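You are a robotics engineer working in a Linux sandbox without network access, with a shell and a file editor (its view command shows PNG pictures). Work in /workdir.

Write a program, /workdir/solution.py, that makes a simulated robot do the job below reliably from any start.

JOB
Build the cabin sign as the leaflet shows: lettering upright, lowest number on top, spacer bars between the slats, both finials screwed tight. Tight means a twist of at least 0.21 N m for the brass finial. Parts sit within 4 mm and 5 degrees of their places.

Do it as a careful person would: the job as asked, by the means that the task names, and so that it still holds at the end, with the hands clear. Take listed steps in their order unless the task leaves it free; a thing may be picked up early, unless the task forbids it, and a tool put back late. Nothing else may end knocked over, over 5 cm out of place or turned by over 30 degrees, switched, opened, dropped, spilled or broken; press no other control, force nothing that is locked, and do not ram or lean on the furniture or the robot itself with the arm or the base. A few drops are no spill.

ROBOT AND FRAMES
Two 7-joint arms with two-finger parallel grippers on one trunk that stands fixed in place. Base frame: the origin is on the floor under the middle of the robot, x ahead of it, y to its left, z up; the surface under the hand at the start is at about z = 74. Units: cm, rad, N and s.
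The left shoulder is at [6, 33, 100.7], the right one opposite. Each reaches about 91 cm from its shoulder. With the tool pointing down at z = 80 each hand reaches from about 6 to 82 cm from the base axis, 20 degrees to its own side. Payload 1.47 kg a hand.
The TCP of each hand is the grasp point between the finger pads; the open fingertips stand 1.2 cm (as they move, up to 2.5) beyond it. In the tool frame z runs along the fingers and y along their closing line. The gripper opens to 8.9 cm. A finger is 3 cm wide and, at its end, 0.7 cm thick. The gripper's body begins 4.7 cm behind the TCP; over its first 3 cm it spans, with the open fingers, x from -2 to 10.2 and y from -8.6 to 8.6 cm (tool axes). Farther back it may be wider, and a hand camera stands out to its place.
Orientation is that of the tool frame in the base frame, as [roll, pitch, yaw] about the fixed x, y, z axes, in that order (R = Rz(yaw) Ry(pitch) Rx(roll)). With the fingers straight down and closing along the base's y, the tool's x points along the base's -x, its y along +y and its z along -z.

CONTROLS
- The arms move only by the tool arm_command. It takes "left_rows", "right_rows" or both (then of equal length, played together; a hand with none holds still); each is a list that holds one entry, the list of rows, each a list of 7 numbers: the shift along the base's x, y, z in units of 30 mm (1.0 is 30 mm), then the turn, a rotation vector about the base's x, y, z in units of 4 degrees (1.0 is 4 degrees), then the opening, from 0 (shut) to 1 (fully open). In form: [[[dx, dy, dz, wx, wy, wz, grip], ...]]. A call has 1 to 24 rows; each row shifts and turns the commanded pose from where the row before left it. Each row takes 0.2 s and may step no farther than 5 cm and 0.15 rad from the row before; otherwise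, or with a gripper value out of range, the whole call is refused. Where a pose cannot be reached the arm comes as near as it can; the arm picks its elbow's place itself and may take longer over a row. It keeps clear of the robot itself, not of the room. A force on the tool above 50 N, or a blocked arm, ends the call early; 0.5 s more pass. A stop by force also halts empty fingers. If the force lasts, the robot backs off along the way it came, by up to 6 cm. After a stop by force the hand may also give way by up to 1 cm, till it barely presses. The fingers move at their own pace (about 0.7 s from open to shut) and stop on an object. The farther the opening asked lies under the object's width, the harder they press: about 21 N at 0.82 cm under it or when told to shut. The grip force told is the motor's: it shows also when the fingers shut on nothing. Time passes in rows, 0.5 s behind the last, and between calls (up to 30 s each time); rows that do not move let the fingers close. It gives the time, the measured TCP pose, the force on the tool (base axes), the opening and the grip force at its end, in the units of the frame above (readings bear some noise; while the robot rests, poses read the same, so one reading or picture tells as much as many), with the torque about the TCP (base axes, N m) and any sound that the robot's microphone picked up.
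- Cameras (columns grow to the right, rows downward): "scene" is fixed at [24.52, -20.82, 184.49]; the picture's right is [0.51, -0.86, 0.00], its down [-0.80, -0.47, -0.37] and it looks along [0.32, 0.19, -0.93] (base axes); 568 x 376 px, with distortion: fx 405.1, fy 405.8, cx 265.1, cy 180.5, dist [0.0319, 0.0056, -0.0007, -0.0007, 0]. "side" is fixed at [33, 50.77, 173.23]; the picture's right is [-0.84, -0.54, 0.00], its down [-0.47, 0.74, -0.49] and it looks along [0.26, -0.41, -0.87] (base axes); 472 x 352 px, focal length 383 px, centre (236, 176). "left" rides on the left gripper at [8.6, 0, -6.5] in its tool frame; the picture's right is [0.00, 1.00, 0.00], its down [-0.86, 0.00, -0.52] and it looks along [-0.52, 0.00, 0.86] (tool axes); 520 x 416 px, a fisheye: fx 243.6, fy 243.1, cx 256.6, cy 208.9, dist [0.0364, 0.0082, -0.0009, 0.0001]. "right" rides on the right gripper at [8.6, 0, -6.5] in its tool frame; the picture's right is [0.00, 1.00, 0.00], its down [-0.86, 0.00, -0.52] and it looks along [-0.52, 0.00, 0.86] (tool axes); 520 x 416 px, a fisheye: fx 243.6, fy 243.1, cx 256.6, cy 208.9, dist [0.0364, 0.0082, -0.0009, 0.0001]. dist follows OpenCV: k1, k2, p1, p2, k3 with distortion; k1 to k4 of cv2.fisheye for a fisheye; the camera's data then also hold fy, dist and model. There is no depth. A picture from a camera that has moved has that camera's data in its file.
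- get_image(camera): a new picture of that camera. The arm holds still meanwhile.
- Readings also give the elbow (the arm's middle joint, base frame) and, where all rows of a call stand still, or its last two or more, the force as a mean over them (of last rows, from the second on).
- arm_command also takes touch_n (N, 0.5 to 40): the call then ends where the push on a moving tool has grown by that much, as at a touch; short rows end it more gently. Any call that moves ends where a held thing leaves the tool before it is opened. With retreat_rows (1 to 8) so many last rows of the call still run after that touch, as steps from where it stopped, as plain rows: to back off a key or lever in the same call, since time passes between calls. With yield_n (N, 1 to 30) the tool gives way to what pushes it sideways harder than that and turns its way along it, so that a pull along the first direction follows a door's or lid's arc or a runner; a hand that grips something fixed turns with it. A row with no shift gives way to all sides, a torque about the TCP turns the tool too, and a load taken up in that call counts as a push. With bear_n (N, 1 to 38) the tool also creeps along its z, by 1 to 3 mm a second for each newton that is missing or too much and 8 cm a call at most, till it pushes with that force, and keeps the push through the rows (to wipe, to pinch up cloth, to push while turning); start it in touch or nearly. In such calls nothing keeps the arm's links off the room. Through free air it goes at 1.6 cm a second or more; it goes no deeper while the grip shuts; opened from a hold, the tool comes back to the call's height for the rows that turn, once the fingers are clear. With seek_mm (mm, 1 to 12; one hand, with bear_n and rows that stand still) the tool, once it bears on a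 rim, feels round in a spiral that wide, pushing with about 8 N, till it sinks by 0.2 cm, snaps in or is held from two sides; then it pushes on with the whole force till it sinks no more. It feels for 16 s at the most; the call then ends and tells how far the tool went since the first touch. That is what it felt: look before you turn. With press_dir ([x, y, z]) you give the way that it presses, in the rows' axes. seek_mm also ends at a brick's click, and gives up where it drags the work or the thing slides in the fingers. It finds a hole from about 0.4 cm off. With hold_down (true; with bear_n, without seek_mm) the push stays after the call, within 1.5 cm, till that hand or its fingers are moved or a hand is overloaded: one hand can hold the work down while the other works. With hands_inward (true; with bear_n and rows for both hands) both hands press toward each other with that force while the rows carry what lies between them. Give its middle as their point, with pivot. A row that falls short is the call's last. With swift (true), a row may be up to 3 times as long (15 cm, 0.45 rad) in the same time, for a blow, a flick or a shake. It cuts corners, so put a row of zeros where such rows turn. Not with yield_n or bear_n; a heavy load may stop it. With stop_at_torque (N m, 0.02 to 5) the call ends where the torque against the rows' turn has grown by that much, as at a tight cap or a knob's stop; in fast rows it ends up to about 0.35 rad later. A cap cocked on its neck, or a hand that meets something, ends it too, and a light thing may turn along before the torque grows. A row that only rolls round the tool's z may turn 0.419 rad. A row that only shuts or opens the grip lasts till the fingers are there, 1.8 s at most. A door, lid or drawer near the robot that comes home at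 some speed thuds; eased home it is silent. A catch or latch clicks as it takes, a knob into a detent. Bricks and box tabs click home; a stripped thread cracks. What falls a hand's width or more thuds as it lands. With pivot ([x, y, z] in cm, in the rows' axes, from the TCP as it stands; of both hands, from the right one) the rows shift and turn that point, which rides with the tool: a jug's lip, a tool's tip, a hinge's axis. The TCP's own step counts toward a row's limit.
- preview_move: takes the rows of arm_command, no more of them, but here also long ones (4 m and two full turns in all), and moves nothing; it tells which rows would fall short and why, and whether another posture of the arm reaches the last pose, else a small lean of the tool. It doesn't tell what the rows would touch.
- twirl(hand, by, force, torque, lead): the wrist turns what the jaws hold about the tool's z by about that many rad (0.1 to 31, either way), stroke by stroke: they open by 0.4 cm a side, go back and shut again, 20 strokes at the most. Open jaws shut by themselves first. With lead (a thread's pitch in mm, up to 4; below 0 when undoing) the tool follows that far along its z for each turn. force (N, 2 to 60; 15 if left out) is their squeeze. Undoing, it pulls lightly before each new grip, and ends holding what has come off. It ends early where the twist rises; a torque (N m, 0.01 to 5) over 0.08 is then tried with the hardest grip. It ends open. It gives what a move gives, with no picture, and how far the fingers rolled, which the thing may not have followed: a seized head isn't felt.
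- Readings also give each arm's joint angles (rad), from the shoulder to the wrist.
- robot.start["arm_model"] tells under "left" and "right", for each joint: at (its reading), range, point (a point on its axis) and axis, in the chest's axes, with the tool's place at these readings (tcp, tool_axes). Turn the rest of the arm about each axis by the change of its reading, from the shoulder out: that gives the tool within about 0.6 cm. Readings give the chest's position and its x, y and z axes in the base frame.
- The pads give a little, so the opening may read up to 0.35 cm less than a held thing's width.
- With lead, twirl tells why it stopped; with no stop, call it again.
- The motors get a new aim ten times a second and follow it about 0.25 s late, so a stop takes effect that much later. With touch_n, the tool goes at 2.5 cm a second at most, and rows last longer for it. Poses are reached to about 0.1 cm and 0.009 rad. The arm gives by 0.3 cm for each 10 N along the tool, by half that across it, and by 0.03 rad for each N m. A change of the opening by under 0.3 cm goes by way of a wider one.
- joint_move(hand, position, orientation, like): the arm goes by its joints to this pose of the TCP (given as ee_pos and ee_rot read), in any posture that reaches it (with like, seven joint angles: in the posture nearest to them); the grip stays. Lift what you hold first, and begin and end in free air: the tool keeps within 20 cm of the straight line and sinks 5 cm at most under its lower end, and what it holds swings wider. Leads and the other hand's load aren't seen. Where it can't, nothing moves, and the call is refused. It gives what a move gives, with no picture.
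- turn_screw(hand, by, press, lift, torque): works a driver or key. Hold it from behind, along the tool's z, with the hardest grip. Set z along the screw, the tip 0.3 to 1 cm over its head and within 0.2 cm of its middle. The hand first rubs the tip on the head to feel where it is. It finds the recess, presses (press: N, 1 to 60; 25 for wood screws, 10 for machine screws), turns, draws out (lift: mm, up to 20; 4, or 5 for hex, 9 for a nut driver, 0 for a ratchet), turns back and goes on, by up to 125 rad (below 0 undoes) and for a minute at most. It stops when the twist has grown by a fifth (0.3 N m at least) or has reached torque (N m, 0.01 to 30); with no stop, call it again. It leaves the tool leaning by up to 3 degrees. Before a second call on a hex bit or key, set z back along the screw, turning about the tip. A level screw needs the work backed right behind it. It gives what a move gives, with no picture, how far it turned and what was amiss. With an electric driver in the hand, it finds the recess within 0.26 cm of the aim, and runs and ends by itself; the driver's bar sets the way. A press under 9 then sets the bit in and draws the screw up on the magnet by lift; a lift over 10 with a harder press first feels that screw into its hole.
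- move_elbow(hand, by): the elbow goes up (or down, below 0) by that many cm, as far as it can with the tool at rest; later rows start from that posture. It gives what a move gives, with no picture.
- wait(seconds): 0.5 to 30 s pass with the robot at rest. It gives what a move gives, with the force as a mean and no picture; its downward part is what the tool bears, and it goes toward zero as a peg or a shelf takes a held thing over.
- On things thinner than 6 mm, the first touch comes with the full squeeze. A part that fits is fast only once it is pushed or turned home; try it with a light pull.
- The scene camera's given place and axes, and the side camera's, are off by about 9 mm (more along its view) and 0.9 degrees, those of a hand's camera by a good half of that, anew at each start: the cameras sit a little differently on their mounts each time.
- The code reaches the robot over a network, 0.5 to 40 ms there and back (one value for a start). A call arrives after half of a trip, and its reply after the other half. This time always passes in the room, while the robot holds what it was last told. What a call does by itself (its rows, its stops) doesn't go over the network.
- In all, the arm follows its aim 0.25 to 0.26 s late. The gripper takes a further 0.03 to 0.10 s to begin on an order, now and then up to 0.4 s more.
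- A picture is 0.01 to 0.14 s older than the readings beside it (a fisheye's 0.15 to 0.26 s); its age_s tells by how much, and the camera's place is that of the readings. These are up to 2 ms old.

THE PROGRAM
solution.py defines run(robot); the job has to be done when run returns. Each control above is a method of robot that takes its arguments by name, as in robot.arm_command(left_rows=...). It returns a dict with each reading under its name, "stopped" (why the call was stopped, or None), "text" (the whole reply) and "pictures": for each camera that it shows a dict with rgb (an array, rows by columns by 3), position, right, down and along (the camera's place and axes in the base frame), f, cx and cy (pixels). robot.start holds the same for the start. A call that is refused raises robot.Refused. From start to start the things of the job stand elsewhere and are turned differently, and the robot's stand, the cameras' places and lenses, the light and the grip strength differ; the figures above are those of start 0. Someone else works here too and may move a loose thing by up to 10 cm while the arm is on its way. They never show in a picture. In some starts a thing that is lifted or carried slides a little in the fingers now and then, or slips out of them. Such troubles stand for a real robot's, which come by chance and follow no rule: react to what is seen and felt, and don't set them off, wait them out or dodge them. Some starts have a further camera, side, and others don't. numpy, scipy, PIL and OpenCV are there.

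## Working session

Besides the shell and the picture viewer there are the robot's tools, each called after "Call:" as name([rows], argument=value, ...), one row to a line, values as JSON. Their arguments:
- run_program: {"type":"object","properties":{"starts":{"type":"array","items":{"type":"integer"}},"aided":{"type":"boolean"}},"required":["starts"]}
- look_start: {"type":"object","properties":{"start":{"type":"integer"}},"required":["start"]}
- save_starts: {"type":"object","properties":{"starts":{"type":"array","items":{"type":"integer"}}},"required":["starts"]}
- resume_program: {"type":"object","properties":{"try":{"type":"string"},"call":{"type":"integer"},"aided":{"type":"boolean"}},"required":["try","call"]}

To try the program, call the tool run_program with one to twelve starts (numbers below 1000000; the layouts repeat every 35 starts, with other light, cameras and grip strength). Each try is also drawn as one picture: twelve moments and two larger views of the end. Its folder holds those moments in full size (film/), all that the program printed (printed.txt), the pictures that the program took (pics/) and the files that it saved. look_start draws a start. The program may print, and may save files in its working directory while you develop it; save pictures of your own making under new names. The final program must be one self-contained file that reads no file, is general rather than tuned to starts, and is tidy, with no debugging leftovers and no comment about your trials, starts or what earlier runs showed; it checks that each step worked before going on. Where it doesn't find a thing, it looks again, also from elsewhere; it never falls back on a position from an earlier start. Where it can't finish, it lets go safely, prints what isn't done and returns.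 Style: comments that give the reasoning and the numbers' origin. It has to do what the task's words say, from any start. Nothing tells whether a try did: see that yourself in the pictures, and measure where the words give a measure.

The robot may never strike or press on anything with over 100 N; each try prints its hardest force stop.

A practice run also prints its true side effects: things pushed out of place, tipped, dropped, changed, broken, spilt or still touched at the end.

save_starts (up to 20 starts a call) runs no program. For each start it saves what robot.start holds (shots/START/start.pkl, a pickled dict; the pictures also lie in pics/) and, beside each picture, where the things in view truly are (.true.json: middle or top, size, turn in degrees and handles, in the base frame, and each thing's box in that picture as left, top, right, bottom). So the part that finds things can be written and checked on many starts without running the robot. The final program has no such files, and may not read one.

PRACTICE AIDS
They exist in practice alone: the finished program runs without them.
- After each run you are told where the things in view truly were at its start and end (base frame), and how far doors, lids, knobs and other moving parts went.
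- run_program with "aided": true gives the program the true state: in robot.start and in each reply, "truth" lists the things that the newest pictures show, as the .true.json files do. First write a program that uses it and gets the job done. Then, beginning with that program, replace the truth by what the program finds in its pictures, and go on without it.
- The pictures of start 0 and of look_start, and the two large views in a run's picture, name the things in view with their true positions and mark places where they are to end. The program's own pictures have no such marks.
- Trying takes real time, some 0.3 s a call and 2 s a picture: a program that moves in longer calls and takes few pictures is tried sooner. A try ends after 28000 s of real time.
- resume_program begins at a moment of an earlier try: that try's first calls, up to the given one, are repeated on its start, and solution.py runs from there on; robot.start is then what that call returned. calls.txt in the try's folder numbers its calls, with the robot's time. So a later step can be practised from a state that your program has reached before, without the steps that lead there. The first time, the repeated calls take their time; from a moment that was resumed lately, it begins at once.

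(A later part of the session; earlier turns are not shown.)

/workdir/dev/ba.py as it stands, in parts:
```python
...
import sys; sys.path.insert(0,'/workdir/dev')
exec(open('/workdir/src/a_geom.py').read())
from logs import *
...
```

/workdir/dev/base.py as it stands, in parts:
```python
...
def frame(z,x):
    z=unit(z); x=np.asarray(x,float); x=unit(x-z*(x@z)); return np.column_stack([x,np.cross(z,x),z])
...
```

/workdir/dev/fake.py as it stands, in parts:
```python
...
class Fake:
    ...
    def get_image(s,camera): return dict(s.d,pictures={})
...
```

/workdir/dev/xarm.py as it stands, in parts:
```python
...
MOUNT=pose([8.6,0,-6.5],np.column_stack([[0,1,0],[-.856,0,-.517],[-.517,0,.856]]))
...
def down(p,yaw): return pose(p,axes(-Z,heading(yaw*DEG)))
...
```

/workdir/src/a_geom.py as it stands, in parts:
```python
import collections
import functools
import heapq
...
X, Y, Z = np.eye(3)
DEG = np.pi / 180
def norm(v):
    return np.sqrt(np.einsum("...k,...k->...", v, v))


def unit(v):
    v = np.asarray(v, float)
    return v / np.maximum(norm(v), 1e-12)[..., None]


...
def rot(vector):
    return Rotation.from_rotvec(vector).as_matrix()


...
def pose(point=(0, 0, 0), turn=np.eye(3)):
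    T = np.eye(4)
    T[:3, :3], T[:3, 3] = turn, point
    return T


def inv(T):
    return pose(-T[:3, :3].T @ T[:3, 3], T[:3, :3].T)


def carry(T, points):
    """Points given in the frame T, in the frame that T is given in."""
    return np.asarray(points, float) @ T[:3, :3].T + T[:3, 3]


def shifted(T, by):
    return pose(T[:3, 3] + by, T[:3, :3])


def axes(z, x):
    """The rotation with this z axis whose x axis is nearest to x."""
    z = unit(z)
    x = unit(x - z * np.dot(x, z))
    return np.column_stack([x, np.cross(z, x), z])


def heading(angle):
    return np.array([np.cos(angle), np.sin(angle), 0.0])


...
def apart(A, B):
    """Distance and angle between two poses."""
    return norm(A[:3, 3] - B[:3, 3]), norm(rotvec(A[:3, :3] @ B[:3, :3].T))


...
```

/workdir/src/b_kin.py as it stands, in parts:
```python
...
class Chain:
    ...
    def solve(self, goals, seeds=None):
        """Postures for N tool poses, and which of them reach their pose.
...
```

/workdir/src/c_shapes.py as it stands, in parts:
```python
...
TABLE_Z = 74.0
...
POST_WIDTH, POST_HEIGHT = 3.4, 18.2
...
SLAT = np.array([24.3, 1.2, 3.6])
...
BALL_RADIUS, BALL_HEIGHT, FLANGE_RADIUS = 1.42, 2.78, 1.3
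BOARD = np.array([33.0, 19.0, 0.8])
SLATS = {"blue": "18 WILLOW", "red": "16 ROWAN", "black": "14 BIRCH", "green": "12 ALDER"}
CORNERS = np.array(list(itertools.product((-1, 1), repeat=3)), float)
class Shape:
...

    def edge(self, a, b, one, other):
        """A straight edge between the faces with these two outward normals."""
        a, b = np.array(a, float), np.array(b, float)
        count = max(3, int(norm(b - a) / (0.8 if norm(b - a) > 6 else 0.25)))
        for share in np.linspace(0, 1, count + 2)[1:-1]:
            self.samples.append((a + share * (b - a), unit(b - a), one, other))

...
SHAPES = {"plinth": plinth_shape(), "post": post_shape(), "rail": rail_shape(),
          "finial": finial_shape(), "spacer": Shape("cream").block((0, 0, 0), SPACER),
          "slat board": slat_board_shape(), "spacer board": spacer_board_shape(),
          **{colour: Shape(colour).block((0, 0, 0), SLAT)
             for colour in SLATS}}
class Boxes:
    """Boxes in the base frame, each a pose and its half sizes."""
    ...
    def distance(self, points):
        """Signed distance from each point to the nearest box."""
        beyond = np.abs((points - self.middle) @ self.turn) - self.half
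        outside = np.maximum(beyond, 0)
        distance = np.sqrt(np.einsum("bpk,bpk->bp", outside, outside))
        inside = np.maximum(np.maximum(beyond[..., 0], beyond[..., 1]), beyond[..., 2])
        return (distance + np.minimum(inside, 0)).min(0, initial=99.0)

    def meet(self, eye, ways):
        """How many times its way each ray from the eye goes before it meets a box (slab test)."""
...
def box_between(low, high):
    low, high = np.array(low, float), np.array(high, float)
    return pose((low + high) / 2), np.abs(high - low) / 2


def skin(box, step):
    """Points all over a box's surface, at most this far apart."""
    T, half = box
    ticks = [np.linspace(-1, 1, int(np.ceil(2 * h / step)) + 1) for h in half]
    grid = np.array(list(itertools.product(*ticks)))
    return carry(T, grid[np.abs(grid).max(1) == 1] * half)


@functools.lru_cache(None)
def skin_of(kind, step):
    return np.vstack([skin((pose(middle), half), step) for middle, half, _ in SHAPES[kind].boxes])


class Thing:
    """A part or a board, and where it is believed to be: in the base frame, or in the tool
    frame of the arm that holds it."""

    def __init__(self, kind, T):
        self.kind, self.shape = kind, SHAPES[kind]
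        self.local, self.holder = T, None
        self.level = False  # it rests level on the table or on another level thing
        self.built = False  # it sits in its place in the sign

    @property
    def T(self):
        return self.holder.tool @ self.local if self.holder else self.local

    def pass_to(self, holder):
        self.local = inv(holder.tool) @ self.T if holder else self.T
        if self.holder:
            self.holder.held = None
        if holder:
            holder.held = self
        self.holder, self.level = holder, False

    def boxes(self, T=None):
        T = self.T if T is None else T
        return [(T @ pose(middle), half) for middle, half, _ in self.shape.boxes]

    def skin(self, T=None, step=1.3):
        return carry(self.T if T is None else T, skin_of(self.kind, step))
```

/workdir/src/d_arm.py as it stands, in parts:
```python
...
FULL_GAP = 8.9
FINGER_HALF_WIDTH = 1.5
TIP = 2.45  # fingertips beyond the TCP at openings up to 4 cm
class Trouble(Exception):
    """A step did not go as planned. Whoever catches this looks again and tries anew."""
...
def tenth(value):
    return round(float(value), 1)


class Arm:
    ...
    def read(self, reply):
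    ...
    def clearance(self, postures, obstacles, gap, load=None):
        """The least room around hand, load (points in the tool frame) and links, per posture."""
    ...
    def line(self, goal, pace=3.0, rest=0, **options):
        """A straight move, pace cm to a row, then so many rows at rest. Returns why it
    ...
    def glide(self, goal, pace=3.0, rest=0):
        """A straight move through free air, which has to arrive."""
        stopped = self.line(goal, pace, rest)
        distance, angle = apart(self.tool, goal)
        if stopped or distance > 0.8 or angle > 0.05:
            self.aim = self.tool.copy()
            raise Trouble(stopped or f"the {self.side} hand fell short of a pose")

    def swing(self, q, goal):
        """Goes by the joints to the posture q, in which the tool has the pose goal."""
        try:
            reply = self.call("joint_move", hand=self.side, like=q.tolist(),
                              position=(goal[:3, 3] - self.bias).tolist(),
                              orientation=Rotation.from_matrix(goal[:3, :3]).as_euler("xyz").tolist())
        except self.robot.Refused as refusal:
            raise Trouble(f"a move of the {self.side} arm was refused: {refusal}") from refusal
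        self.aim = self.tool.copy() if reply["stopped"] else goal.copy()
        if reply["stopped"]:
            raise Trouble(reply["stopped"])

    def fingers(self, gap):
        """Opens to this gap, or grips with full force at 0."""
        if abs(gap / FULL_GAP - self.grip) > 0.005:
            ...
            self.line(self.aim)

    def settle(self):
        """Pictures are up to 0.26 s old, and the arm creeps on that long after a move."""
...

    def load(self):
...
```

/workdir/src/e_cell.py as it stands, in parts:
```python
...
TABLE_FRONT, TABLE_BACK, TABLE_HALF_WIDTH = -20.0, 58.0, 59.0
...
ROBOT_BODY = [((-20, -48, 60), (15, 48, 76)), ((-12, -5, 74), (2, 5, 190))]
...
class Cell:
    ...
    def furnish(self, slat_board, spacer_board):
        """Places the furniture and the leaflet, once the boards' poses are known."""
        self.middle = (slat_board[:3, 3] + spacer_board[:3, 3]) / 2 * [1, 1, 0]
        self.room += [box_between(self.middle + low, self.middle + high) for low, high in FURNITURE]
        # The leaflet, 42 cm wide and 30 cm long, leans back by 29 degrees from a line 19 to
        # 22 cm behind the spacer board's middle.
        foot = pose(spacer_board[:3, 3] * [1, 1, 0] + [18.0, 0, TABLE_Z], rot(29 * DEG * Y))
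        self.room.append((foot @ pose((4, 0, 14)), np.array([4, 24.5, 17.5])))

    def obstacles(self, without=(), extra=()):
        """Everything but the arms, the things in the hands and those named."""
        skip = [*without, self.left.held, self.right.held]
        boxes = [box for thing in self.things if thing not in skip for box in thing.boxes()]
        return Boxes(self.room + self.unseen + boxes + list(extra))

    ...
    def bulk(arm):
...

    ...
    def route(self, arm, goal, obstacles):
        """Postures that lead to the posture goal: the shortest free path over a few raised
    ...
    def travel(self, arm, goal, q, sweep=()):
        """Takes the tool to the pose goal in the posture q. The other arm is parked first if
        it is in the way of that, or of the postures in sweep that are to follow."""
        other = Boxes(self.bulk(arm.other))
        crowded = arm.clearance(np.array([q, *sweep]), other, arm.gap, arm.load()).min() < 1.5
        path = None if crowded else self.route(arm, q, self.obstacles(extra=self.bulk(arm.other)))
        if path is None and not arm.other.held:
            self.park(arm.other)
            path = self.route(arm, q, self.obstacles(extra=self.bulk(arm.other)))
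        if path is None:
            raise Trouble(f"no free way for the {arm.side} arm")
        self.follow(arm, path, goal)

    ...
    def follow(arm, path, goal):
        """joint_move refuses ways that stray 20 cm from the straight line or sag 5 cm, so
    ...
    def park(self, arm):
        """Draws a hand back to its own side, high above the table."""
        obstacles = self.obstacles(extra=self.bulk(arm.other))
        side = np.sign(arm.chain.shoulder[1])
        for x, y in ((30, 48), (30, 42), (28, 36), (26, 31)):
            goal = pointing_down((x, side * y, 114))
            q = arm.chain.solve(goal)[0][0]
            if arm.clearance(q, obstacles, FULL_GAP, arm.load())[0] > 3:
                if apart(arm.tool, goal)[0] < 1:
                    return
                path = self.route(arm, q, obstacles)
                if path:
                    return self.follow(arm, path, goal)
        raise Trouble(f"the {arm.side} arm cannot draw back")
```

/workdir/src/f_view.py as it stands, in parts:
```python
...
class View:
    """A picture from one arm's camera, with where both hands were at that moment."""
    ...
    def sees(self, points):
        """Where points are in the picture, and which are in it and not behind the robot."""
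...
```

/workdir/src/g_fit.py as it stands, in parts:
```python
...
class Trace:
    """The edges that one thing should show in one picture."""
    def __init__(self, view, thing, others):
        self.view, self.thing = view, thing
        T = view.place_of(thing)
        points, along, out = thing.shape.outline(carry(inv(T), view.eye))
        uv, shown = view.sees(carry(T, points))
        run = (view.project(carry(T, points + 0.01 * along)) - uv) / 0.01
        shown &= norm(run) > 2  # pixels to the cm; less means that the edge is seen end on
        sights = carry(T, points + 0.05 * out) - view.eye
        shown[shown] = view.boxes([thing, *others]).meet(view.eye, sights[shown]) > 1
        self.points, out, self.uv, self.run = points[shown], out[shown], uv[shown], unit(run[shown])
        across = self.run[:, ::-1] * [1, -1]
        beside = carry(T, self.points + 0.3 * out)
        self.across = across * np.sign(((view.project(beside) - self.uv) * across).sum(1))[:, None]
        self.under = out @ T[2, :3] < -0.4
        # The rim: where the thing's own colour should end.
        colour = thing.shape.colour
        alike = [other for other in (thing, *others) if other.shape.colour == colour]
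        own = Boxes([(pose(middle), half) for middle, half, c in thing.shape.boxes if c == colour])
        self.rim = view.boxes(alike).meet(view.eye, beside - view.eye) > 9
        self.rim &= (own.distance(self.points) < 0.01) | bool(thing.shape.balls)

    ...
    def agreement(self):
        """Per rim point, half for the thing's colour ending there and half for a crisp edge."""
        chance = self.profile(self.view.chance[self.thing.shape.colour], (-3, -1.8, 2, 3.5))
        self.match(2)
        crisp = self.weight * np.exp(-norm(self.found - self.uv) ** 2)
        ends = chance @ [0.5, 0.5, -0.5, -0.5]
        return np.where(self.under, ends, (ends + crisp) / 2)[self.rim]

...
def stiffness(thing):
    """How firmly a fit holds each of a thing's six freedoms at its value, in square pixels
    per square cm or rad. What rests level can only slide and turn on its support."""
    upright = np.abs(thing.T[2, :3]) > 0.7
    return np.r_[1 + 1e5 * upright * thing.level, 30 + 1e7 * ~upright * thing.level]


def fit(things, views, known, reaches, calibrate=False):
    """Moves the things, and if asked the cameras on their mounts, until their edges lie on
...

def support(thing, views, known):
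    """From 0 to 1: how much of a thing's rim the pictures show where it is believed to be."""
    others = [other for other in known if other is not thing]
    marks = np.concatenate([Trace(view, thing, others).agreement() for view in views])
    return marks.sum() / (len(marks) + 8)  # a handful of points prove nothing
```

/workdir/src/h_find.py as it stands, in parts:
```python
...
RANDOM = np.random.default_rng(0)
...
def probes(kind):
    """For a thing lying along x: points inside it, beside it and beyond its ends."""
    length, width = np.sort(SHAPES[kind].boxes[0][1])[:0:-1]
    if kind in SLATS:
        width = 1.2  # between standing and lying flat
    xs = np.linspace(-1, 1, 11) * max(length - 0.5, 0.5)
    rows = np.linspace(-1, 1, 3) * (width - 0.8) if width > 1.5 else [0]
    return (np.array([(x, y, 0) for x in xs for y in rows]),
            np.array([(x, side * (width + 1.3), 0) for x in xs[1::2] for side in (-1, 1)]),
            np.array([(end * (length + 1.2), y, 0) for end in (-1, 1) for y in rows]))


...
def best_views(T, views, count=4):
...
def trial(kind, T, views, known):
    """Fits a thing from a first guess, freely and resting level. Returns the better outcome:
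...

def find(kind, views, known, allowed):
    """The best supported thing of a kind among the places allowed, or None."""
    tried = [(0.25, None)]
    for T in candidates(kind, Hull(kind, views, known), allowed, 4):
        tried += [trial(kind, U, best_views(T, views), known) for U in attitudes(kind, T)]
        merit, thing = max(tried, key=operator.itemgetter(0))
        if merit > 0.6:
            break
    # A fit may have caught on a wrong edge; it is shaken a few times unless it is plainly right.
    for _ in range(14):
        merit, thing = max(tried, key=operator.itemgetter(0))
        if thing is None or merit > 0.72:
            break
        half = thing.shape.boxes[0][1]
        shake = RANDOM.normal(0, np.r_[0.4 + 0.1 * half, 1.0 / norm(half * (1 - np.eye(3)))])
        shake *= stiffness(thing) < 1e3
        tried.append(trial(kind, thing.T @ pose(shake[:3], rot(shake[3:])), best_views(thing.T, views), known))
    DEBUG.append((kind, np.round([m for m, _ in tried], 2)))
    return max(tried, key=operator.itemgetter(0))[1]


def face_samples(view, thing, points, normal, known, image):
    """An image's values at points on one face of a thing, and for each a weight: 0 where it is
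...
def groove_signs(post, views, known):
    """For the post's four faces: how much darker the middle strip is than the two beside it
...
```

View /workdir/tmp/a.png

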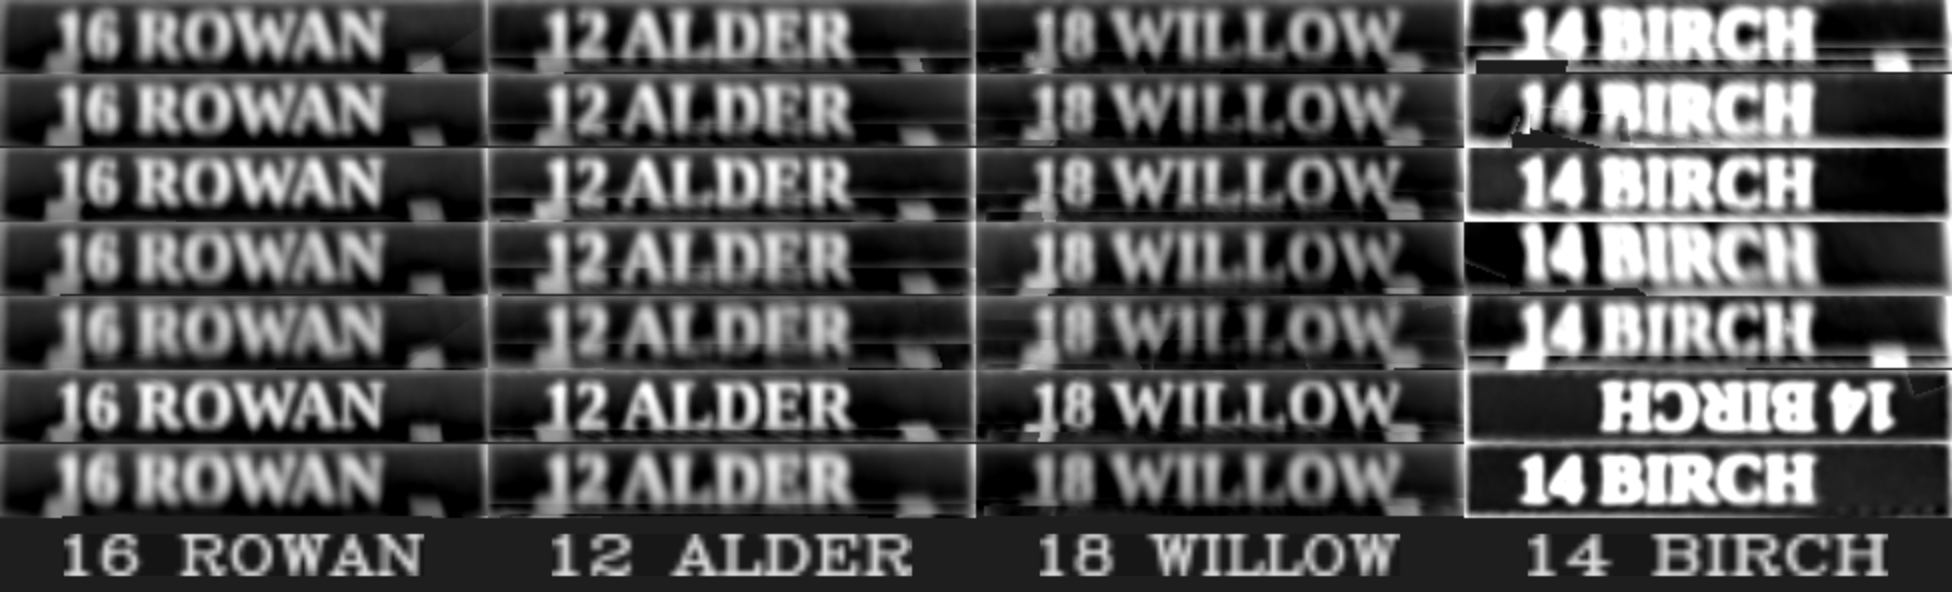

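```bash
cd /workdir && python3 - <<'E'
s=open('src/c_shapes.py').read()
s=s.replace('SLATS = {"blue": "18 WILLOW", "red": "16 ROWAN", "black": "14 BIRCH", "green": "12 ALDER"}','''# Each slat's number, and where its text ends. Read from the slat's middle, the number runs from
# -9.3 to -6.25 cm on all of them, and the name begins at -5.4 cm.
SLATS = {"blue": (18, 9.1), "red": (16, 6.9), "black": (14, 5.1), "green": (12, 5.9)}
NUMBER_FROM, NUMBER_TO, NAME_FROM = -9.3, -6.25, -5.4''')
s=s.replace('''    def edge(self, a''','''    @property
    def half(self):
        return self.boxes[0][1]

    @property
    def long_axis(self):
        return X if self.half[0] > self.half[2] else Z

    def edge(self, a''')
open('src/c_shapes.py','w').write(s)

s=open('src/g_fit.py').read()
s=s.replace("        # The rim: where","        self.at_end = np.abs(out @ thing.shape.long_axis) > 0.5\n        # The rim: where")
s=s.replace("        return np.where(self.under, ends, (ends + crisp) / 2)[self.rim]","        return np.where(self.under, ends, (ends + crisp) / 2)")
s=s.replace("Per rim point, half","Per point, half")
a=s.index("def support(")
s=s[:a]+'''def rim_marks(thing, views, known):
    """The agreement of each of a thing's rim points in view, and which of them are at its ends."""
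    traces = [Trace(view, thing, [other for other in known if other is not thing]) for view in views]
    return (np.concatenate([trace.agreement()[trace.rim] for trace in traces]),
            np.concatenate([trace.at_end[trace.rim] for trace in traces]))


def support(thing, views, known):
    """From 0 to 1: how much of a thing's rim the pictures show where it is believed to be."""
    marks, _ = rim_marks(thing, views, known)
    return marks.sum() / (len(marks) + 8)  # a handful of points prove nothing
'''
s=s.replace('''    upright = np.abs(thing.T[2, :3]) > 0.7
''','''    if thing.holder:
        pinched = np.abs(thing.local[1, :3]) > 0.7
        return np.r_[1 + 1e3 * pinched, 30 + 4e4 * ~pinched]
    upright = np.abs(thing.T[2, :3]) > 0.7
''').replace("What rests level can only slide and turn on its support.","What rests level can only slide and turn on its support, and what is\n    held between the pads (to 0.03 cm and 0.005 rad).")
open('src/g_fit.py','w').write(s)

s=open('src/h_find.py').read()
s=s.replace("def find(kind, views, known, allowed):","def find(kind, views, known, allowed, least=0.3):").replace("[(0.25, None)]","[(least, None)]")
s=s.replace("SHAPES[kind].boxes[0][1]","SHAPES[kind].half").replace("thing.shape.boxes[0][1]","thing.shape.half")
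a=s.index("@functools.lru_cache(None)\ndef lettering")
s=s[:a]+'''def text_sense(slat, views, known):
    """Above 0 if the lettering is upright in the slat's frame, below 0 if it is upside down:
    how much lighter the face is where only the one way has ink than where only the other has."""
    def ink(x):
        return ((NUMBER_FROM < x) & (x < NUMBER_TO)) | ((NAME_FROM < x) & (x < SLATS[slat.kind][1]))

    xs = np.linspace(-9, 9, 121)
    xs = xs[ink(xs) & ~ink(-xs)]
    points = np.array([(x, -SLAT[1] / 2, z) for x in xs for z in np.linspace(-0.6, 0.9, 6)])
    lighter = seen = 0.0
    for view, side in itertools.product(views, (1, -1)):
        both = np.array([points, points * [-1, 1, 1]]) * [side, side, 1]
        light, weight = face_samples(view, slat, both, -side * Y, known, view.brightness)
        lighter += weight.min(0) @ (light[0] - light[1]) / len(points)
        seen += weight.min(0).mean()
    return lighter / (seen + 0.05)


def orient(thing, views, known):
    """Settles what an outline leaves open: a post's grooved face and a slat's upper edge.
    Returns whether the pictures show it. Grooves measure 0.14 or more, plain faces under 0.03."""
    if thing.kind == "post":
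        darker, seen = groove_signs(thing, views, known)
        evidence = (darker - 0.08) * np.minimum(seen, 0.2) + [1e-4, 0, 0, 0]
        thing.local = thing.local @ pose(turn=rot(evidence.argmax() * 90 * DEG * Z))
        return evidence.max() > 0.008 or (evidence < -0.008).sum() == 3
    if thing.kind in SLATS:
        sense = text_sense(thing, views, known)
        if sense < -0.05:
            thing.local = thing.local @ pose(turn=rot(np.pi * X))
        return abs(sense) > 0.05
    return True


def track(thing, views, known):
    """Fits a thing anew from where it is believed to be. Returns whether it is there."""
    def refit(T, reaches):
        thing.local = T
        fit([thing], views, known, reaches)
        marks, at_end = rim_marks(thing, views, known)
        return marks.sum() / (len(marks) + 8), thing.local, marks[at_end].sum() / (at_end.sum() + 1)

    def slid(T):
        thing.local = T
        return support(thing, views, known)

    before = thing.local
    tried = [refit(before, (4, 2.5, 1.5))]
    if tried[0][0] < 0.65:
        tried.append(refit(before, (14, 9, 5, 2.5, 1.5)))
    merit, best, ends = max(tried, key=operator.itemgetter(0))
    if ends < 0.4 and not thing.built and thing.kind != "finial":
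        # The sides of a bar fit just as well when it has been moved along its length.
        slides = [best @ pose(s * thing.shape.long_axis) for s in np.linspace(-10, 10, 41)]
        tried.append(refit(max(slides, key=slid), (6, 3, 1.5)))
        merit, best, _ = max(tried, key=operator.itemgetter(0))
    DEBUG.append(("track", thing.kind, [(round(float(m), 2), round(float(e), 2)) for m, _, e in tried], np.round(apart(before, best), 3)))
    thing.local = best if merit > 0.33 else before
    return merit > 0.33
'''
open('src/h_find.py','w').write(s)

s=open('src/e_cell.py').read()
s=s.replace("        self.room.append((foot @ pose((4, 0, 14)), np.array([4, 24.5, 17.5])))","        self.room.append((foot @ pose((4, 0, 14)), np.array([4, 24.5, 17.5])))")
open('src/e_cell.py','w').write(s)
E
cat > src/i_look.py <<'E'


# --------------------------------------------------------------------------------------
# Taking the cameras to where they can see.
# --------------------------------------------------------------------------------------
KIT = ["slat board", "spacer board", "plinth", "red", "green", "blue", "finial", "finial",
       "spacer", "spacer", "spacer", "rail", "post", "post", "black"]  # the easiest to tell first
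# Views of the bench from 40 cm above it: the camera's x and y, its lean, and the picture's up.
# A camera sees 46 cm ahead and 60 cm to either side from there; three headings for each camera
# tell its mount's error from the things' places. The first views are placed from the robot's
# base, the others from the point between the boards.
FIRST_VIEWS = {"left": [((52, 22), (0, 0), 0), ((44, 30), (0, 0), -25)],
               "right": [((52, -20), (0, 0), 0), ((44, -30), (0, 0), 25)]}
BENCH_VIEWS = {"left": [((4, 2), (0.1, 0), -15), ((-4, 12), (0, 0.15), -75),
                        ((-2, 22), (0, 0), 80), ((-4, 42), (0, -0.1), -10)],
               "right": [((10, -16), (0.1, 0.1), 15), ((-4, -28), (0, 0), -80),
                         ((-4, -48), (0, 0.1), 80), ((-2, -50), (0.1, 0), 0)]}


class Lookout(Cell):
    def look(self, arm):
        arm.settle()
        return View(arm, self.robot.get_image(camera=arm.side)["pictures"][arm.side])

    def tour(self, stations, origin):
        """Pictures from those of the stations that a free hand can get to."""
        views = []
        for arm in self.arms:
            for place, lean, up in stations[arm.side] * (not arm.held):
                along = np.r_[lean, -1]
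                camera = pose(origin + (*place, TABLE_Z + 40), axes(along, np.cross(along, heading(up * DEG))))
                goal = camera @ inv(MOUNT)
                q, good = arm.chain.solve(goal)
                if good[0] and arm.chain.room(q)[0] > 0.05 and arm.clearance(q, self.obstacles(), FULL_GAP)[0] > 1:
                    with contextlib.suppress(NoWay):
                        self.travel(arm, goal, q[0])
                        arm.fingers(FULL_GAP)
                        views.append(self.look(arm))
        return views

    def aim_camera(self, arm, spots, distance, wish, keep_off=()):
        """Takes a camera to where it sees the spots from about this distance. wish gives the
        cost of each direction from the spots to the camera."""
        middle = np.mean(spots, 0)
        bearing, rise, far, roll = np.reshape(np.meshgrid(
            np.arange(0, 360, 20) * DEG, np.array([25, 40, 55, 72]) * DEG, [1, 1.25, 1.6],
            np.arange(0, 360, 45) * DEG), (4, -1))
        out = np.c_[np.cos(bearing) * np.cos(rise), np.sin(bearing) * np.cos(rise), np.sin(rise)]
        cameras = np.tile(np.eye(4), (len(out), 1, 1))
        cameras[:, :3, 3] = middle + distance * far[:, None] * out
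        # Tipped by 15 degrees, so that the spots show above the camera's own fingers.
        cameras[:, :3, :3] = Rotation.from_euler("ZYZ", np.c_[bearing, -np.pi / 2 - rise, roll]
                                                 ).as_matrix() @ rot(-15 * DEG * X)
        rays = unit((spots - cameras[:, None, :3, 3]) @ cameras[:, :3, :3])
        framed = (rays[..., 2] > 0.6) & (rays[..., 1] > -0.68) & (rays[..., 1] < 0.16)
        goals = cameras @ inv(MOUNT)
        q, good = arm.chain.solve(goals)
        cost = wish(out) + 1.5 * far - 6 * framed.mean(1) + 0.12 * norm(q - arm.q)
        good &= arm.chain.room(q) > 0.1
        obstacles = self.obstacles(extra=[*self.bulk(arm.other), *keep_off])
        robot, choices = Boxes(arm.other.boxes()), []
        for k in sorted(np.flatnonzero(good), key=cost.item):
            if len(choices) < 25 and arm.clearance(q[k], obstacles, FULL_GAP, arm.load())[0] > 2.2:
                eye = cameras[k, :3, 3]
                choices.append((cost[k] + 6 * np.mean(robot.meet(eye, spots - eye) < 1), k))
        for _, k in sorted(choices)[:6]:
            path = self.route(arm, q[k], self.obstacles(extra=self.bulk(arm.other)))
            if path:
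                self.follow(arm, path, goals[k])
                return arm.fingers(FULL_GAP)
        raise NoWay(f"the {arm.side} camera cannot get a view")

    def circle(self, spots, distance, count):
        """Pictures of some spots from different sides, by the free hands, the nearer first."""
        middle, views = np.mean(spots, 0), []

        def wish(out):
            alike = [out @ unit(view.eye - middle) for view in views]
            return 4 * np.max([np.zeros(len(out)), *alike], 0) + 3 * np.abs(out[:, 2] - 0.8)

        free = sorted((arm for arm in self.arms if not arm.held), key=lambda arm: norm(arm.chain.shoulder - middle))
        for arm in free:
            with contextlib.suppress(NoWay):
                if len(views) < count and not arm.other.held and norm(arm.other.tool[:3, 3] - middle) < 45:
                    self.park(arm.other)
                while len(views) < count:
                    self.aim_camera(arm, spots, distance, wish)
                    views.append(self.look(arm))
        if not views:
            raise Trouble("no camera can get a view")
        return views

    def on_bench(self, points):
        """Where things are sought: over the table and a hand's width beyond its front."""
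        x, y, _ = (points - self.middle).T
        return ((x > TABLE_FRONT - 8) & (x < TABLE_BACK - 8) & (np.abs(y) < TABLE_HALF_WIDTH + 5)
                & (Boxes(self.room).distance(points) > -0.5))

    def survey(self):
        """Finds the whole kit, and with it how the cameras sit on their mounts."""
        def ahead(points):
            return (np.abs(points[:, 0] - 52) < 34) & (np.abs(points[:, 1]) < 65)

        def heavy_things(views):
            # Until the cameras are known, edges are some pixels off, so any merit will do.
            found = []
            for kind in KIT[:3]:
                found.append(find(kind, views, found, ahead, least=-1))
                if not found[-1]:
                    raise Trouble(f"the {kind} is nowhere to be seen")
            return found

        for arm in self.arms:
            if arm.tool[2, 3] < TABLE_Z + 32:
                arm.glide(shifted(arm.tool, (TABLE_Z + 33 - arm.tool[2, 3]) * Z))
        views = self.tour(FIRST_VIEWS, RANDOM.normal(0, 1, 3))
        self.furnish(*(board.T for board in heavy_things(views)[:2]))
        views += self.tour(BENCH_VIEWS, self.middle)
        heavy = heavy_things(views)
        fit(heavy, views, heavy, (12, 9, 6, 4, 3, 2), calibrate=True)
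        self.things, missing = [], []
        for kind in KIT:
            thing = find(kind, views, self.things, self.on_bench)
            self.things += [thing] * bool(thing)
            missing += [Thing(kind, pose(self.middle))] * (not thing)
        fit(self.things, views, self.things, (3, 2), calibrate=True)
        # What was found early may have been misled by things found since.
        for thing in self.things:
            near = best_views(thing.T, views)
            if support(thing, near, self.things) < 0.6:
                merit, _ = trial(thing.kind, thing.T, near, self.besides(thing))
                self.refind(thing, views, merit)
        for thing in self.things:
            thing.sure = orient(thing, views, self.things) and thing.level
        fit(self.things, views, self.things, (3, 2, 1.5), calibrate=True)
        self.things += missing
        for thing in missing:
            self.seek(thing)
        self.furnish(self.named("slat board")[0].T, self.named("spacer board")[0].T)
        self.unseen = []

    def refind(self, thing, views, least=0.35):
        found = find(thing.kind, views, self.besides(thing), self.on_bench, least)
        if found:
            thing.local, thing.level = found.T, found.level
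            thing.sure = orient(thing, views, self.things)
        return bool(found)

    def review(self, views, wanted):
        """Brings all that the pictures show up to date. Returns whether the thing wanted was seen."""
        shown = [thing for thing in self.things if not thing.holder and (thing is wanted or sum(
            view.sees(thing.skin())[1].mean() > 0.85 and norm(view.eye - thing.T[:3, 3]) < 55 for view in views) > 1)]
        lost = [thing for thing in shown if not track(thing, best_views(thing.T, views), self.things)]
        return wanted not in [thing for thing in lost if not self.refind(thing, views)]

    def seek(self, thing):
        """Looks for a thing around where it was last, then all over the bench."""
        ring = [thing.T[:3, 3] * [1, 1, 0] + TABLE_Z * Z + 15 * heading(k * np.pi / 3) for k in range(6)]
        views = self.circle(np.array(ring), 40, 3)
        if not self.review(views, thing):
            views += self.tour(FIRST_VIEWS, np.zeros(3)) + self.tour(BENCH_VIEWS, self.middle)
            if not self.review(views, thing):
                raise Trouble(f"the {thing} is nowhere to be seen")

    def study(self, thing):
        """A closer look at a thing that leans, or whose groove or lettering has not been seen."""
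        views = self.circle(carry(thing.T, CORNERS * thing.shape.half), 27, 3)
        merit, _ = trial(thing.kind, thing.T, views, self.besides(thing))
        if not self.refind(thing, views, max(merit + 0.03, 0.35)) and not track(thing, views, self.things):
            return self.seek(thing)
        orient(thing, views, self.things)
        thing.sure = True
E
cat > src/j_grasp.py <<'E'


# --------------------------------------------------------------------------------------
# Ways to hold each part.
# --------------------------------------------------------------------------------------
TIP_ROOM = 0.25  # the fingertips stop this short of what a part lies on
# The hand as balls (middle, radius), to tell quickly which two holds go together.
HAND_BALLS = np.array([(0, 0, 0.8, 2.1), (0, 0, -2, 2.5), (0, 3, -6.5, 3.3), (0, -3, -6.5, 3.3),
                       (0, 2, -11, 4.6), (0, -2, -11, 4.6), (0, 0, -17, 7), (0, 0, -25, 12),
                       (9.4, 0, -7.9, 3.0)])


def bar_holds(kind):
    """Holds across a bar, leaning along it: TCP, approach, closing line, width and cost."""
    shape = SHAPES[kind]
    long, post = shape.long_axis, kind == "post"
    for face in (side * axis for axis in (X, Y, Z) if axis @ long == 0 for side in (1, -1)):
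        closing = np.cross(face, long)
        width, height = 2 * shape.half @ np.abs(closing), shape.half @ np.abs(face)
        for lean, along in itertools.product(np.arange(-60, 61, 15) * DEG,
                                             (-4, -1, 2, 5) if post else (-8, -3, 0, 3, 8)):
            approach = -np.cos(lean) * face - np.sin(lean) * long
            # The fingers' lowest corner covers both sides of a post's groove, and stays
            # above the clips that the slats stand in.
            corner = max(TIP_ROOM - height, height - (3.0 if post else 2.1))
            back = (corner + TIP * np.cos(lean) + FINGER_HALF_WIDTH * abs(np.sin(lean)))
            middle = (corner + height) / 2
            point = along * long + middle * face - approach * (back - middle) / np.cos(lean)
            if post or abs(lean) < 0.8:
                yield point, approach, closing, width, lean ** 2 * (0.7 if post else 3) + (along / 8) ** 2
        for lean in np.arange(-30, 31, 15)[:5 * post] * DEG:
            approach = -np.cos(lean) * long - np.sin(lean) * face
            yield (POST_HEIGHT / 2 - 0.5) * long + approach * -0.5, approach, closing, width, 2 * lean ** 2


def finial_holds():
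    """By the ball: along the axis, as the thread needs it, or aslant, to stand it up first."""
    for bearing, lean in itertools.product(np.arange(0, 360, 30) * DEG, np.arange(0, 91, 15) * DEG):
        approach = -np.cos(lean) * Z - np.sin(lean) * heading(bearing)
        yield -0.6 * approach, approach, heading(bearing + np.pi / 2), 2 * BALL_RADIUS, lean ** 2


class Holds:
    """All holds of a kind of part, as tool poses in the part's frame."""

    def __init__(self, kind):
        holds, points = [], skin_of(kind, 1.3)
        for point, approach, closing, width, cost in finial_holds() if kind == "finial" else bar_holds(kind):
            for side in (1, -1):
                T = pose(point, axes(approach, side * np.cross(closing, approach)))
                if Boxes(hand_boxes(tenth(width))[8:]).distance(carry(inv(T), points)).min() > 0.6:
                    holds.append((T, width, cost))
        self.T, self.width, self.cost = map(np.array, zip(*holds))

    def beside(self, tool):
        """Which holds leave room for another hand with this pose in the part's frame."""
        middles, radii = HAND_BALLS[:, :3], HAND_BALLS[:, 3]
        own = middles @ self.T[:, :3, :3].transpose(0, 2, 1) + self.T[:, None, :3, 3]
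        gaps = norm(own[:, :, None] - carry(tool, middles)) - radii[:, None] - radii
        return gaps.min((1, 2)) > 0.3


holds_of = functools.lru_cache(None)(Holds)


def square_up(thing):
    """Closing pads centre a part and turn two of its faces flat against them."""
    T = thing.local
    if thing.kind != "finial":
        pinched = max((side * axis for axis in T[:3, :3].T for side in (1, -1)), key=Y.dot)
        turn = np.cross(pinched, Y)
        T = pose(1.2 * Z, rot(unit(turn) * np.arcsin(norm(turn)))) @ pose(-1.2 * Z) @ T
    thing.local = shifted(T, -T[1, 3] * Y)


class Place:
    """Where a part is to go: its pose, from how high it comes straight down, and at what height
    above its seat it enters the joint."""

    def __init__(self, T, hover, entry=0.0, cost=0.0):
        self.T, self.hover, self.entry, self.cost = T, hover, entry, cost
E
cat > src/k_hands.py <<'E'


# --------------------------------------------------------------------------------------
# Picking up, handing over and setting down.
# --------------------------------------------------------------------------------------
STAND_OFF = 7.0  # a hand comes straight in from this far, and has its last look from there
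TOUCH = 3.5  # N; six times the noise of the force reading
HANDOVER_COST = 2.5  # as against the costs of holds, which stay under 2 while they are sound


class Hands(Lookout):
    @staticmethod
    def strokes(arm, near, far):
        """Postures at both ends of straight moves, and which moves the arm can make at ease."""
        good = near[:, 2, 2] < 0.5
        q = np.zeros((2, len(near), 7))
        if good.any():
            q[0, good], first = arm.chain.solve(near[good])
            q[1, good], second = arm.chain.solve(far[good], q[0, good])
            good[good] = first & second
        # A large change in a joint means that the stroke passes close by a singular posture.
        good &= (arm.chain.room(q).min(0) > 0.1) & (np.abs(q[0] - q[1]).max(1) < 1.1)
        return q.transpose(1, 0, 2), good & (q[:, :, 3].min(0) > 0.62)

    def endings(self, arm, thing, tools, widths, places):
        """The ways to set a thing down with these holds: (cost, hold's index, place, postures)."""
        obstacles, found = self.obstacles([thing]), {}
        for place in places:
            near = place.T @ tools
            postures, good = self.strokes(arm, near, pose(place.hover * Z) @ near)
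            if thing.kind == "finial" and place.entry:
                good &= near[:, 2, 2] < -0.998
            for k in np.flatnonzero(good & (near[:, 2, 2] < -0.3)):
                cost = place.cost + 0.15 / arm.chain.room(postures[k]).min() + 0.5 * (1 + near[k, 2, 2])
                if cost < found.get(k, [np.inf])[0]:
                    room = arm.clearance(np.linspace(*postures[k], 4), obstacles, widths[k] + 1.2)
                    if room.min() > 0.1:
                        found[k] = cost, k, place, postures[k]
        return list(found.values())

    def ending(self, thing, places):
        """How the hand that holds a thing can set it down as it is: (place, postures), or None."""
        ways = self.endings(thing.holder, thing, inv(thing.local)[None], [thing.holder.gap], places)
        return ways[0][2:] if ways else None

    def prospects(self, thing, places):
        """For each arm and hold, the cost of getting the thing to one of the places from there,
        with up to two handovers."""
        holds = holds_of(thing.kind)
        costs = {arm: np.full(len(holds.T), np.inf) for arm in self.arms}
        for arm in self.arms:
            for cost, k, _, _ in self.endings(arm, thing, holds.T, holds.width, places):
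                costs[arm][k] = cost + holds.cost[k]
        if thing.kind != "finial":
            together = np.array([holds.beside(T) for T in holds.T])
            for arm in self.arms * 2:
                onward = np.where(together, costs[arm.other], np.inf).min(1)
                costs[arm] = np.minimum(costs[arm], onward + holds.cost + HANDOVER_COST)
        return costs

    def beginning(self, thing, costs):
        """The cheapest way to take hold of a thing: arm, tool pose in the thing's frame, width,
        opening and postures. A bar that lies too far out to be gripped squarely is gripped
        askew; the closing fingers swing it round."""
        holds, options = holds_of(thing.kind), []
        lying = abs(thing.T[2, :3] @ thing.shape.long_axis) < 0.3 and thing.kind != "finial"
        for arm, askew in itertools.product(self.arms, (0, 12, -12, 25, -25, 38, -38) if lying else [0]):
            near = thing.T @ holds.T
            pads = near[:, :3, 3] + 1.2 * near[:, :3, 2]
            near[:, :3, :3] = rot(askew * DEG * Z) @ near[:, :3, :3]
            near[:, :3, 3] = pads - 1.2 * near[:, :3, 2]
            keep = np.flatnonzero(np.isfinite(costs[arm]) & (near[:, 2, 2] < -0.4))
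            postures, good = self.strokes(arm, near[keep], pose(STAND_OFF * Z) @ near[keep])
            options += [(costs[arm][k] + abs(askew) / 4 + 0.15 / arm.chain.room(q).min() + 0.5 * near[k, 2, 2],
                         arm, near[k], holds.width[k], askew, q) for k, q in zip(keep[good], postures[good])]
        obstacles, best = self.obstacles([thing]), (np.inf,)
        for cost, arm, tool, width, askew, postures in sorted(options, key=operator.itemgetter(0)):
            across = (width + 2 * FINGER_HALF_WIDTH * abs(np.sin(askew * DEG))) / np.cos(askew * DEG)
            for play, penalty in ((1.8, 0), (1.2, 0.4), (0.7, 1.5)):
                gap = min(across + play, FULL_GAP)
                if cost + penalty < best[0] and arm.clearance(np.linspace(*postures, 3), obstacles, gap).min() > 0.12:
                    best = cost + penalty, arm, inv(thing.T) @ tool, width, gap, postures
        return best[1:]

    def grip(self, arm, thing, hold, width):
        """Feels its way onto a thing, shuts the fingers and checks what is between them."""
        goal, start = thing.T @ hold, arm.aim
        arm.line(goal, pace=0.5, touch_n=TOUCH)
        if apart(arm.tool, goal)[0] < 0.4:
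            gap = arm.gap
            arm.fingers(0)
            if -0.5 < arm.gap - width < 0.25:  # the pads give by up to 0.35 cm
                return
            arm.fingers(gap)
        arm.line(start)
        raise Trouble(f"the {arm.side} hand did not get hold of the {thing}")

    def pick(self, thing, arm, hold, width, gap, postures):
        before = thing.T
        self.travel(arm, shifted(before @ hold, STAND_OFF * Z), postures[1], postures)
        if arm.clearance(arm.q, self.obstacles(), FULL_GAP)[0] > 0.5:
            arm.fingers(FULL_GAP)
        # Someone may have moved it while the arm was on its way.
        there = track(thing, [self.look(arm)], self.things)
        shift, turn = apart(thing.T, before)
        if not there or shift > 1 or (turn > 0.15 and thing.kind != "finial"):
            raise Trouble(f"the {thing} is not where it was")
        arm.fingers(gap)
        arm.correct(shifted(thing.T @ hold, STAND_OFF * Z))
        self.grip(arm, thing, hold, width)
        thing.pass_to(arm)
        square_up(thing)
        arm.glide(shifted(arm.aim, STAND_OFF * Z), pace=0.8)

    def meeting(self, thing, costs):
        """Where two hands can both hold a thing: the taker's hold, the thing's pose, and the
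        postures of giver and taker."""
        giver, holds = thing.holder, holds_of(thing.kind)
        taker, given, obstacles = giver.other, inv(thing.local), self.obstacles()
        poses = np.tile(np.eye(4), (1500, 1, 1))
        poses[:, :3, :3] = Rotation.random(len(poses), random_state=0).as_matrix()
        # Well over the table and no higher than need be, in case the thing slips.
        front = self.middle[0] + TABLE_FRONT
        poses[:, :3, 3] = RANDOM.uniform((front + 12, -18, TABLE_Z + 14), (68, 18, TABLE_Z + 38), (len(poses), 3))
        fitting = np.flatnonzero(holds.beside(given) & np.isfinite(costs[taker]))
        for k in sorted(fitting, key=costs[taker].item)[:12]:
            (giving, one), (taking, other) = (self.strokes(arm, poses @ T, poses @ T @ pose(-STAND_OFF * Z))
                                              for arm, T in ((giver, given), (taker, holds.T[k])))
            ease = np.minimum(giver.chain.room(giving), taker.chain.room(taking)).min(1)
            cost = 0.5 / np.maximum(ease, 0.01) + 0.1 * poses[:, 2, 3] + 0.2 * norm(giving[:, 0] - giver.q)
            for n in sorted(np.flatnonzero(one & other), key=cost.item)[:80]:
                if (giver.clearance(giving[n, 0], obstacles, FULL_GAP, giver.load())[0] > 2.5
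                        and giver.clearance(giving[n, 1], obstacles, FULL_GAP)[0] > 2
                        and taker.clearance(taking[n], obstacles, FULL_GAP).min() > 2
                        and taker.clearance(taking[n], Boxes(giver.boxes(giving[n, 0], giver.gap + 1.8)),
                                            holds.width[k] + 1.8).min() > 0.5):
                    return k, poses[n], giving[n], taking[n]
        raise NoWay(f"the hands cannot pass the {thing} to each other")

    def hand_over(self, thing, costs):
        giver, holds = thing.holder, holds_of(thing.kind)
        taker = giver.other
        k, T, giving, taking = self.meeting(thing, costs)
        self.travel(giver, T @ inv(thing.local), giving[0], giving)
        self.travel(taker, T @ holds.T[k] @ pose(-STAND_OFF * Z), taking[1])
        taker.fingers(FULL_GAP)
        before = thing.local
        self.check_hold(thing, [self.look(giver), self.look(taker)])
        shift, turn = apart(before, thing.local)
        if shift > 1 or turn > 0.15:
            return  # it is held differently than was thought, so another meeting is needed
        taker.fingers(holds.width[k] + 1.8)
        taker.correct(thing.T @ holds.T[k] @ pose(-STAND_OFF * Z))
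        self.grip(taker, thing, holds.T[k], holds.width[k])
        thing.pass_to(taker)
        square_up(thing)
        giver.fingers(giver.gap + 1.8)
        giver.glide(giver.aim @ pose(-STAND_OFF * Z), pace=1.5)

    def check_hold(self, thing, views):
        """Measures how a thing sits in the fingers."""
        square_up(thing)
        if not track(thing, views, self.things):
            raise Trouble(f"the {thing} is not in the hand as it was")
        orient(thing, views, self.things)

    def let_go(self, thing, rise):
        arm = thing.holder
        thing.pass_to(None)
        arm.fingers(arm.gap + 1.2)
        arm.glide(shifted(arm.aim, rise * Z), pace=1.5)

    def set_down(self, thing, place, postures):
        """Lowers a thing until the table or a board bears it."""
        arm = thing.holder
        goal = place.T @ inv(thing.local)
        self.travel(arm, shifted(goal, place.hover * Z), postures[1], postures)
        if not arm.line(shifted(goal, 0.5 * Z), pace=0.5, touch_n=TOUCH):
            arm.line(shifted(goal, -0.3 * Z), pace=0.1, touch_n=TOUCH)
        arm.feel_hold()
        self.let_go(thing, place.hover)
        thing.local, thing.level = place.T, True
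        if not track(thing, [self.look(arm)], self.things):
            self.seek(thing)

    def bring(self, thing, places, finish):
        """Gets a thing into a hand that can take it to one of the places, and calls finish."""
        for _ in range(6):
            way = thing.holder and self.ending(thing, places)
            if way:
                return finish(thing, *way)
            if not thing.holder and not thing.sure:
                self.study(thing)
            costs = self.prospects(thing, places)
            if thing.holder:
                self.hand_over(thing, costs)
                continue
            plan = self.beginning(thing, costs)
            if not plan:
                raise NoWay(f"no hand can take the {thing} to its place")
            self.pick(thing, *plan)
        raise NoWay(f"the {thing} does not come into a hand the right way")
E
python3 - <<'E'
s=open('/workdir/src/d_arm.py').read()
s=s.replace('''

@functools.lru_cache(None)
def hand_boxes''','''

class NoWay(Trouble):
    """No way to do a step was found. Nothing has been disturbed."""


@functools.lru_cache(None)
def hand_boxes''',1)
s=s.replace('''    def swing(self''','''    def correct(self, goal):
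        """A small move in free air that counts from the measured pose, which takes out the
        millimetre or so by which the arm misses its aim."""
        self.aim = self.tool.copy()
        self.glide(goal, pace=1.0, rest=2)

    def feel_hold(self):
        if self.held and self.gap < 0.5:  # the thinnest part keeps the fingers 0.85 cm apart
            raise Trouble(f"the {self.held} has slipped out of the fingers")

    def swing(self''')
s=s.replace('raise Trouble(f"a move of the','raise NoWay(f"a move of the')
open('/workdir/src/d_arm.py','w').write(s)
s=open('/workdir/src/e_cell.py').read()
s=s.replace('raise Trouble(f"no free way','raise NoWay(f"no free way').replace('raise Trouble(f"the {arm.side} arm cannot','raise NoWay(f"the {arm.side} arm cannot')
s=s.replace("        self.room += [box_between(self.middle","        del self.room[len(ROBOT_BODY):]\n        self.room += [box_between(self.middle")
s=s.replace('''    def obstacles(self''','''    def named(self, kind, built=None):
        return [thing for thing in self.things if thing.kind == kind and built in (None, thing.built)]

    def besides(self, thing):
        return [other for other in self.things if other is not thing]

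    def obstacles(self''')
open('/workdir/src/e_cell.py','w').write(s)
s=open('/workdir/src/c_shapes.py').read()
s=s.replace("        self.built = False","        self.sure = False  # it has been seen well enough to plan a hold on it\n        self.built = False")
s=s.replace('''    @property
    def T(self):''','''    def __str__(self):
        return f"slat {SLATS[self.kind][0]}" if self.kind in SLATS else self.kind

    @property
    def T(self):''')
open('/workdir/src/c_shapes.py','w').write(s)
s=open('/workdir/src/a_geom.py').read()
s=s.replace("import functools","import contextlib\nimport functools")
open('/workdir/src/a_geom.py','w').write(s)
E
```

```text
(no output)
```

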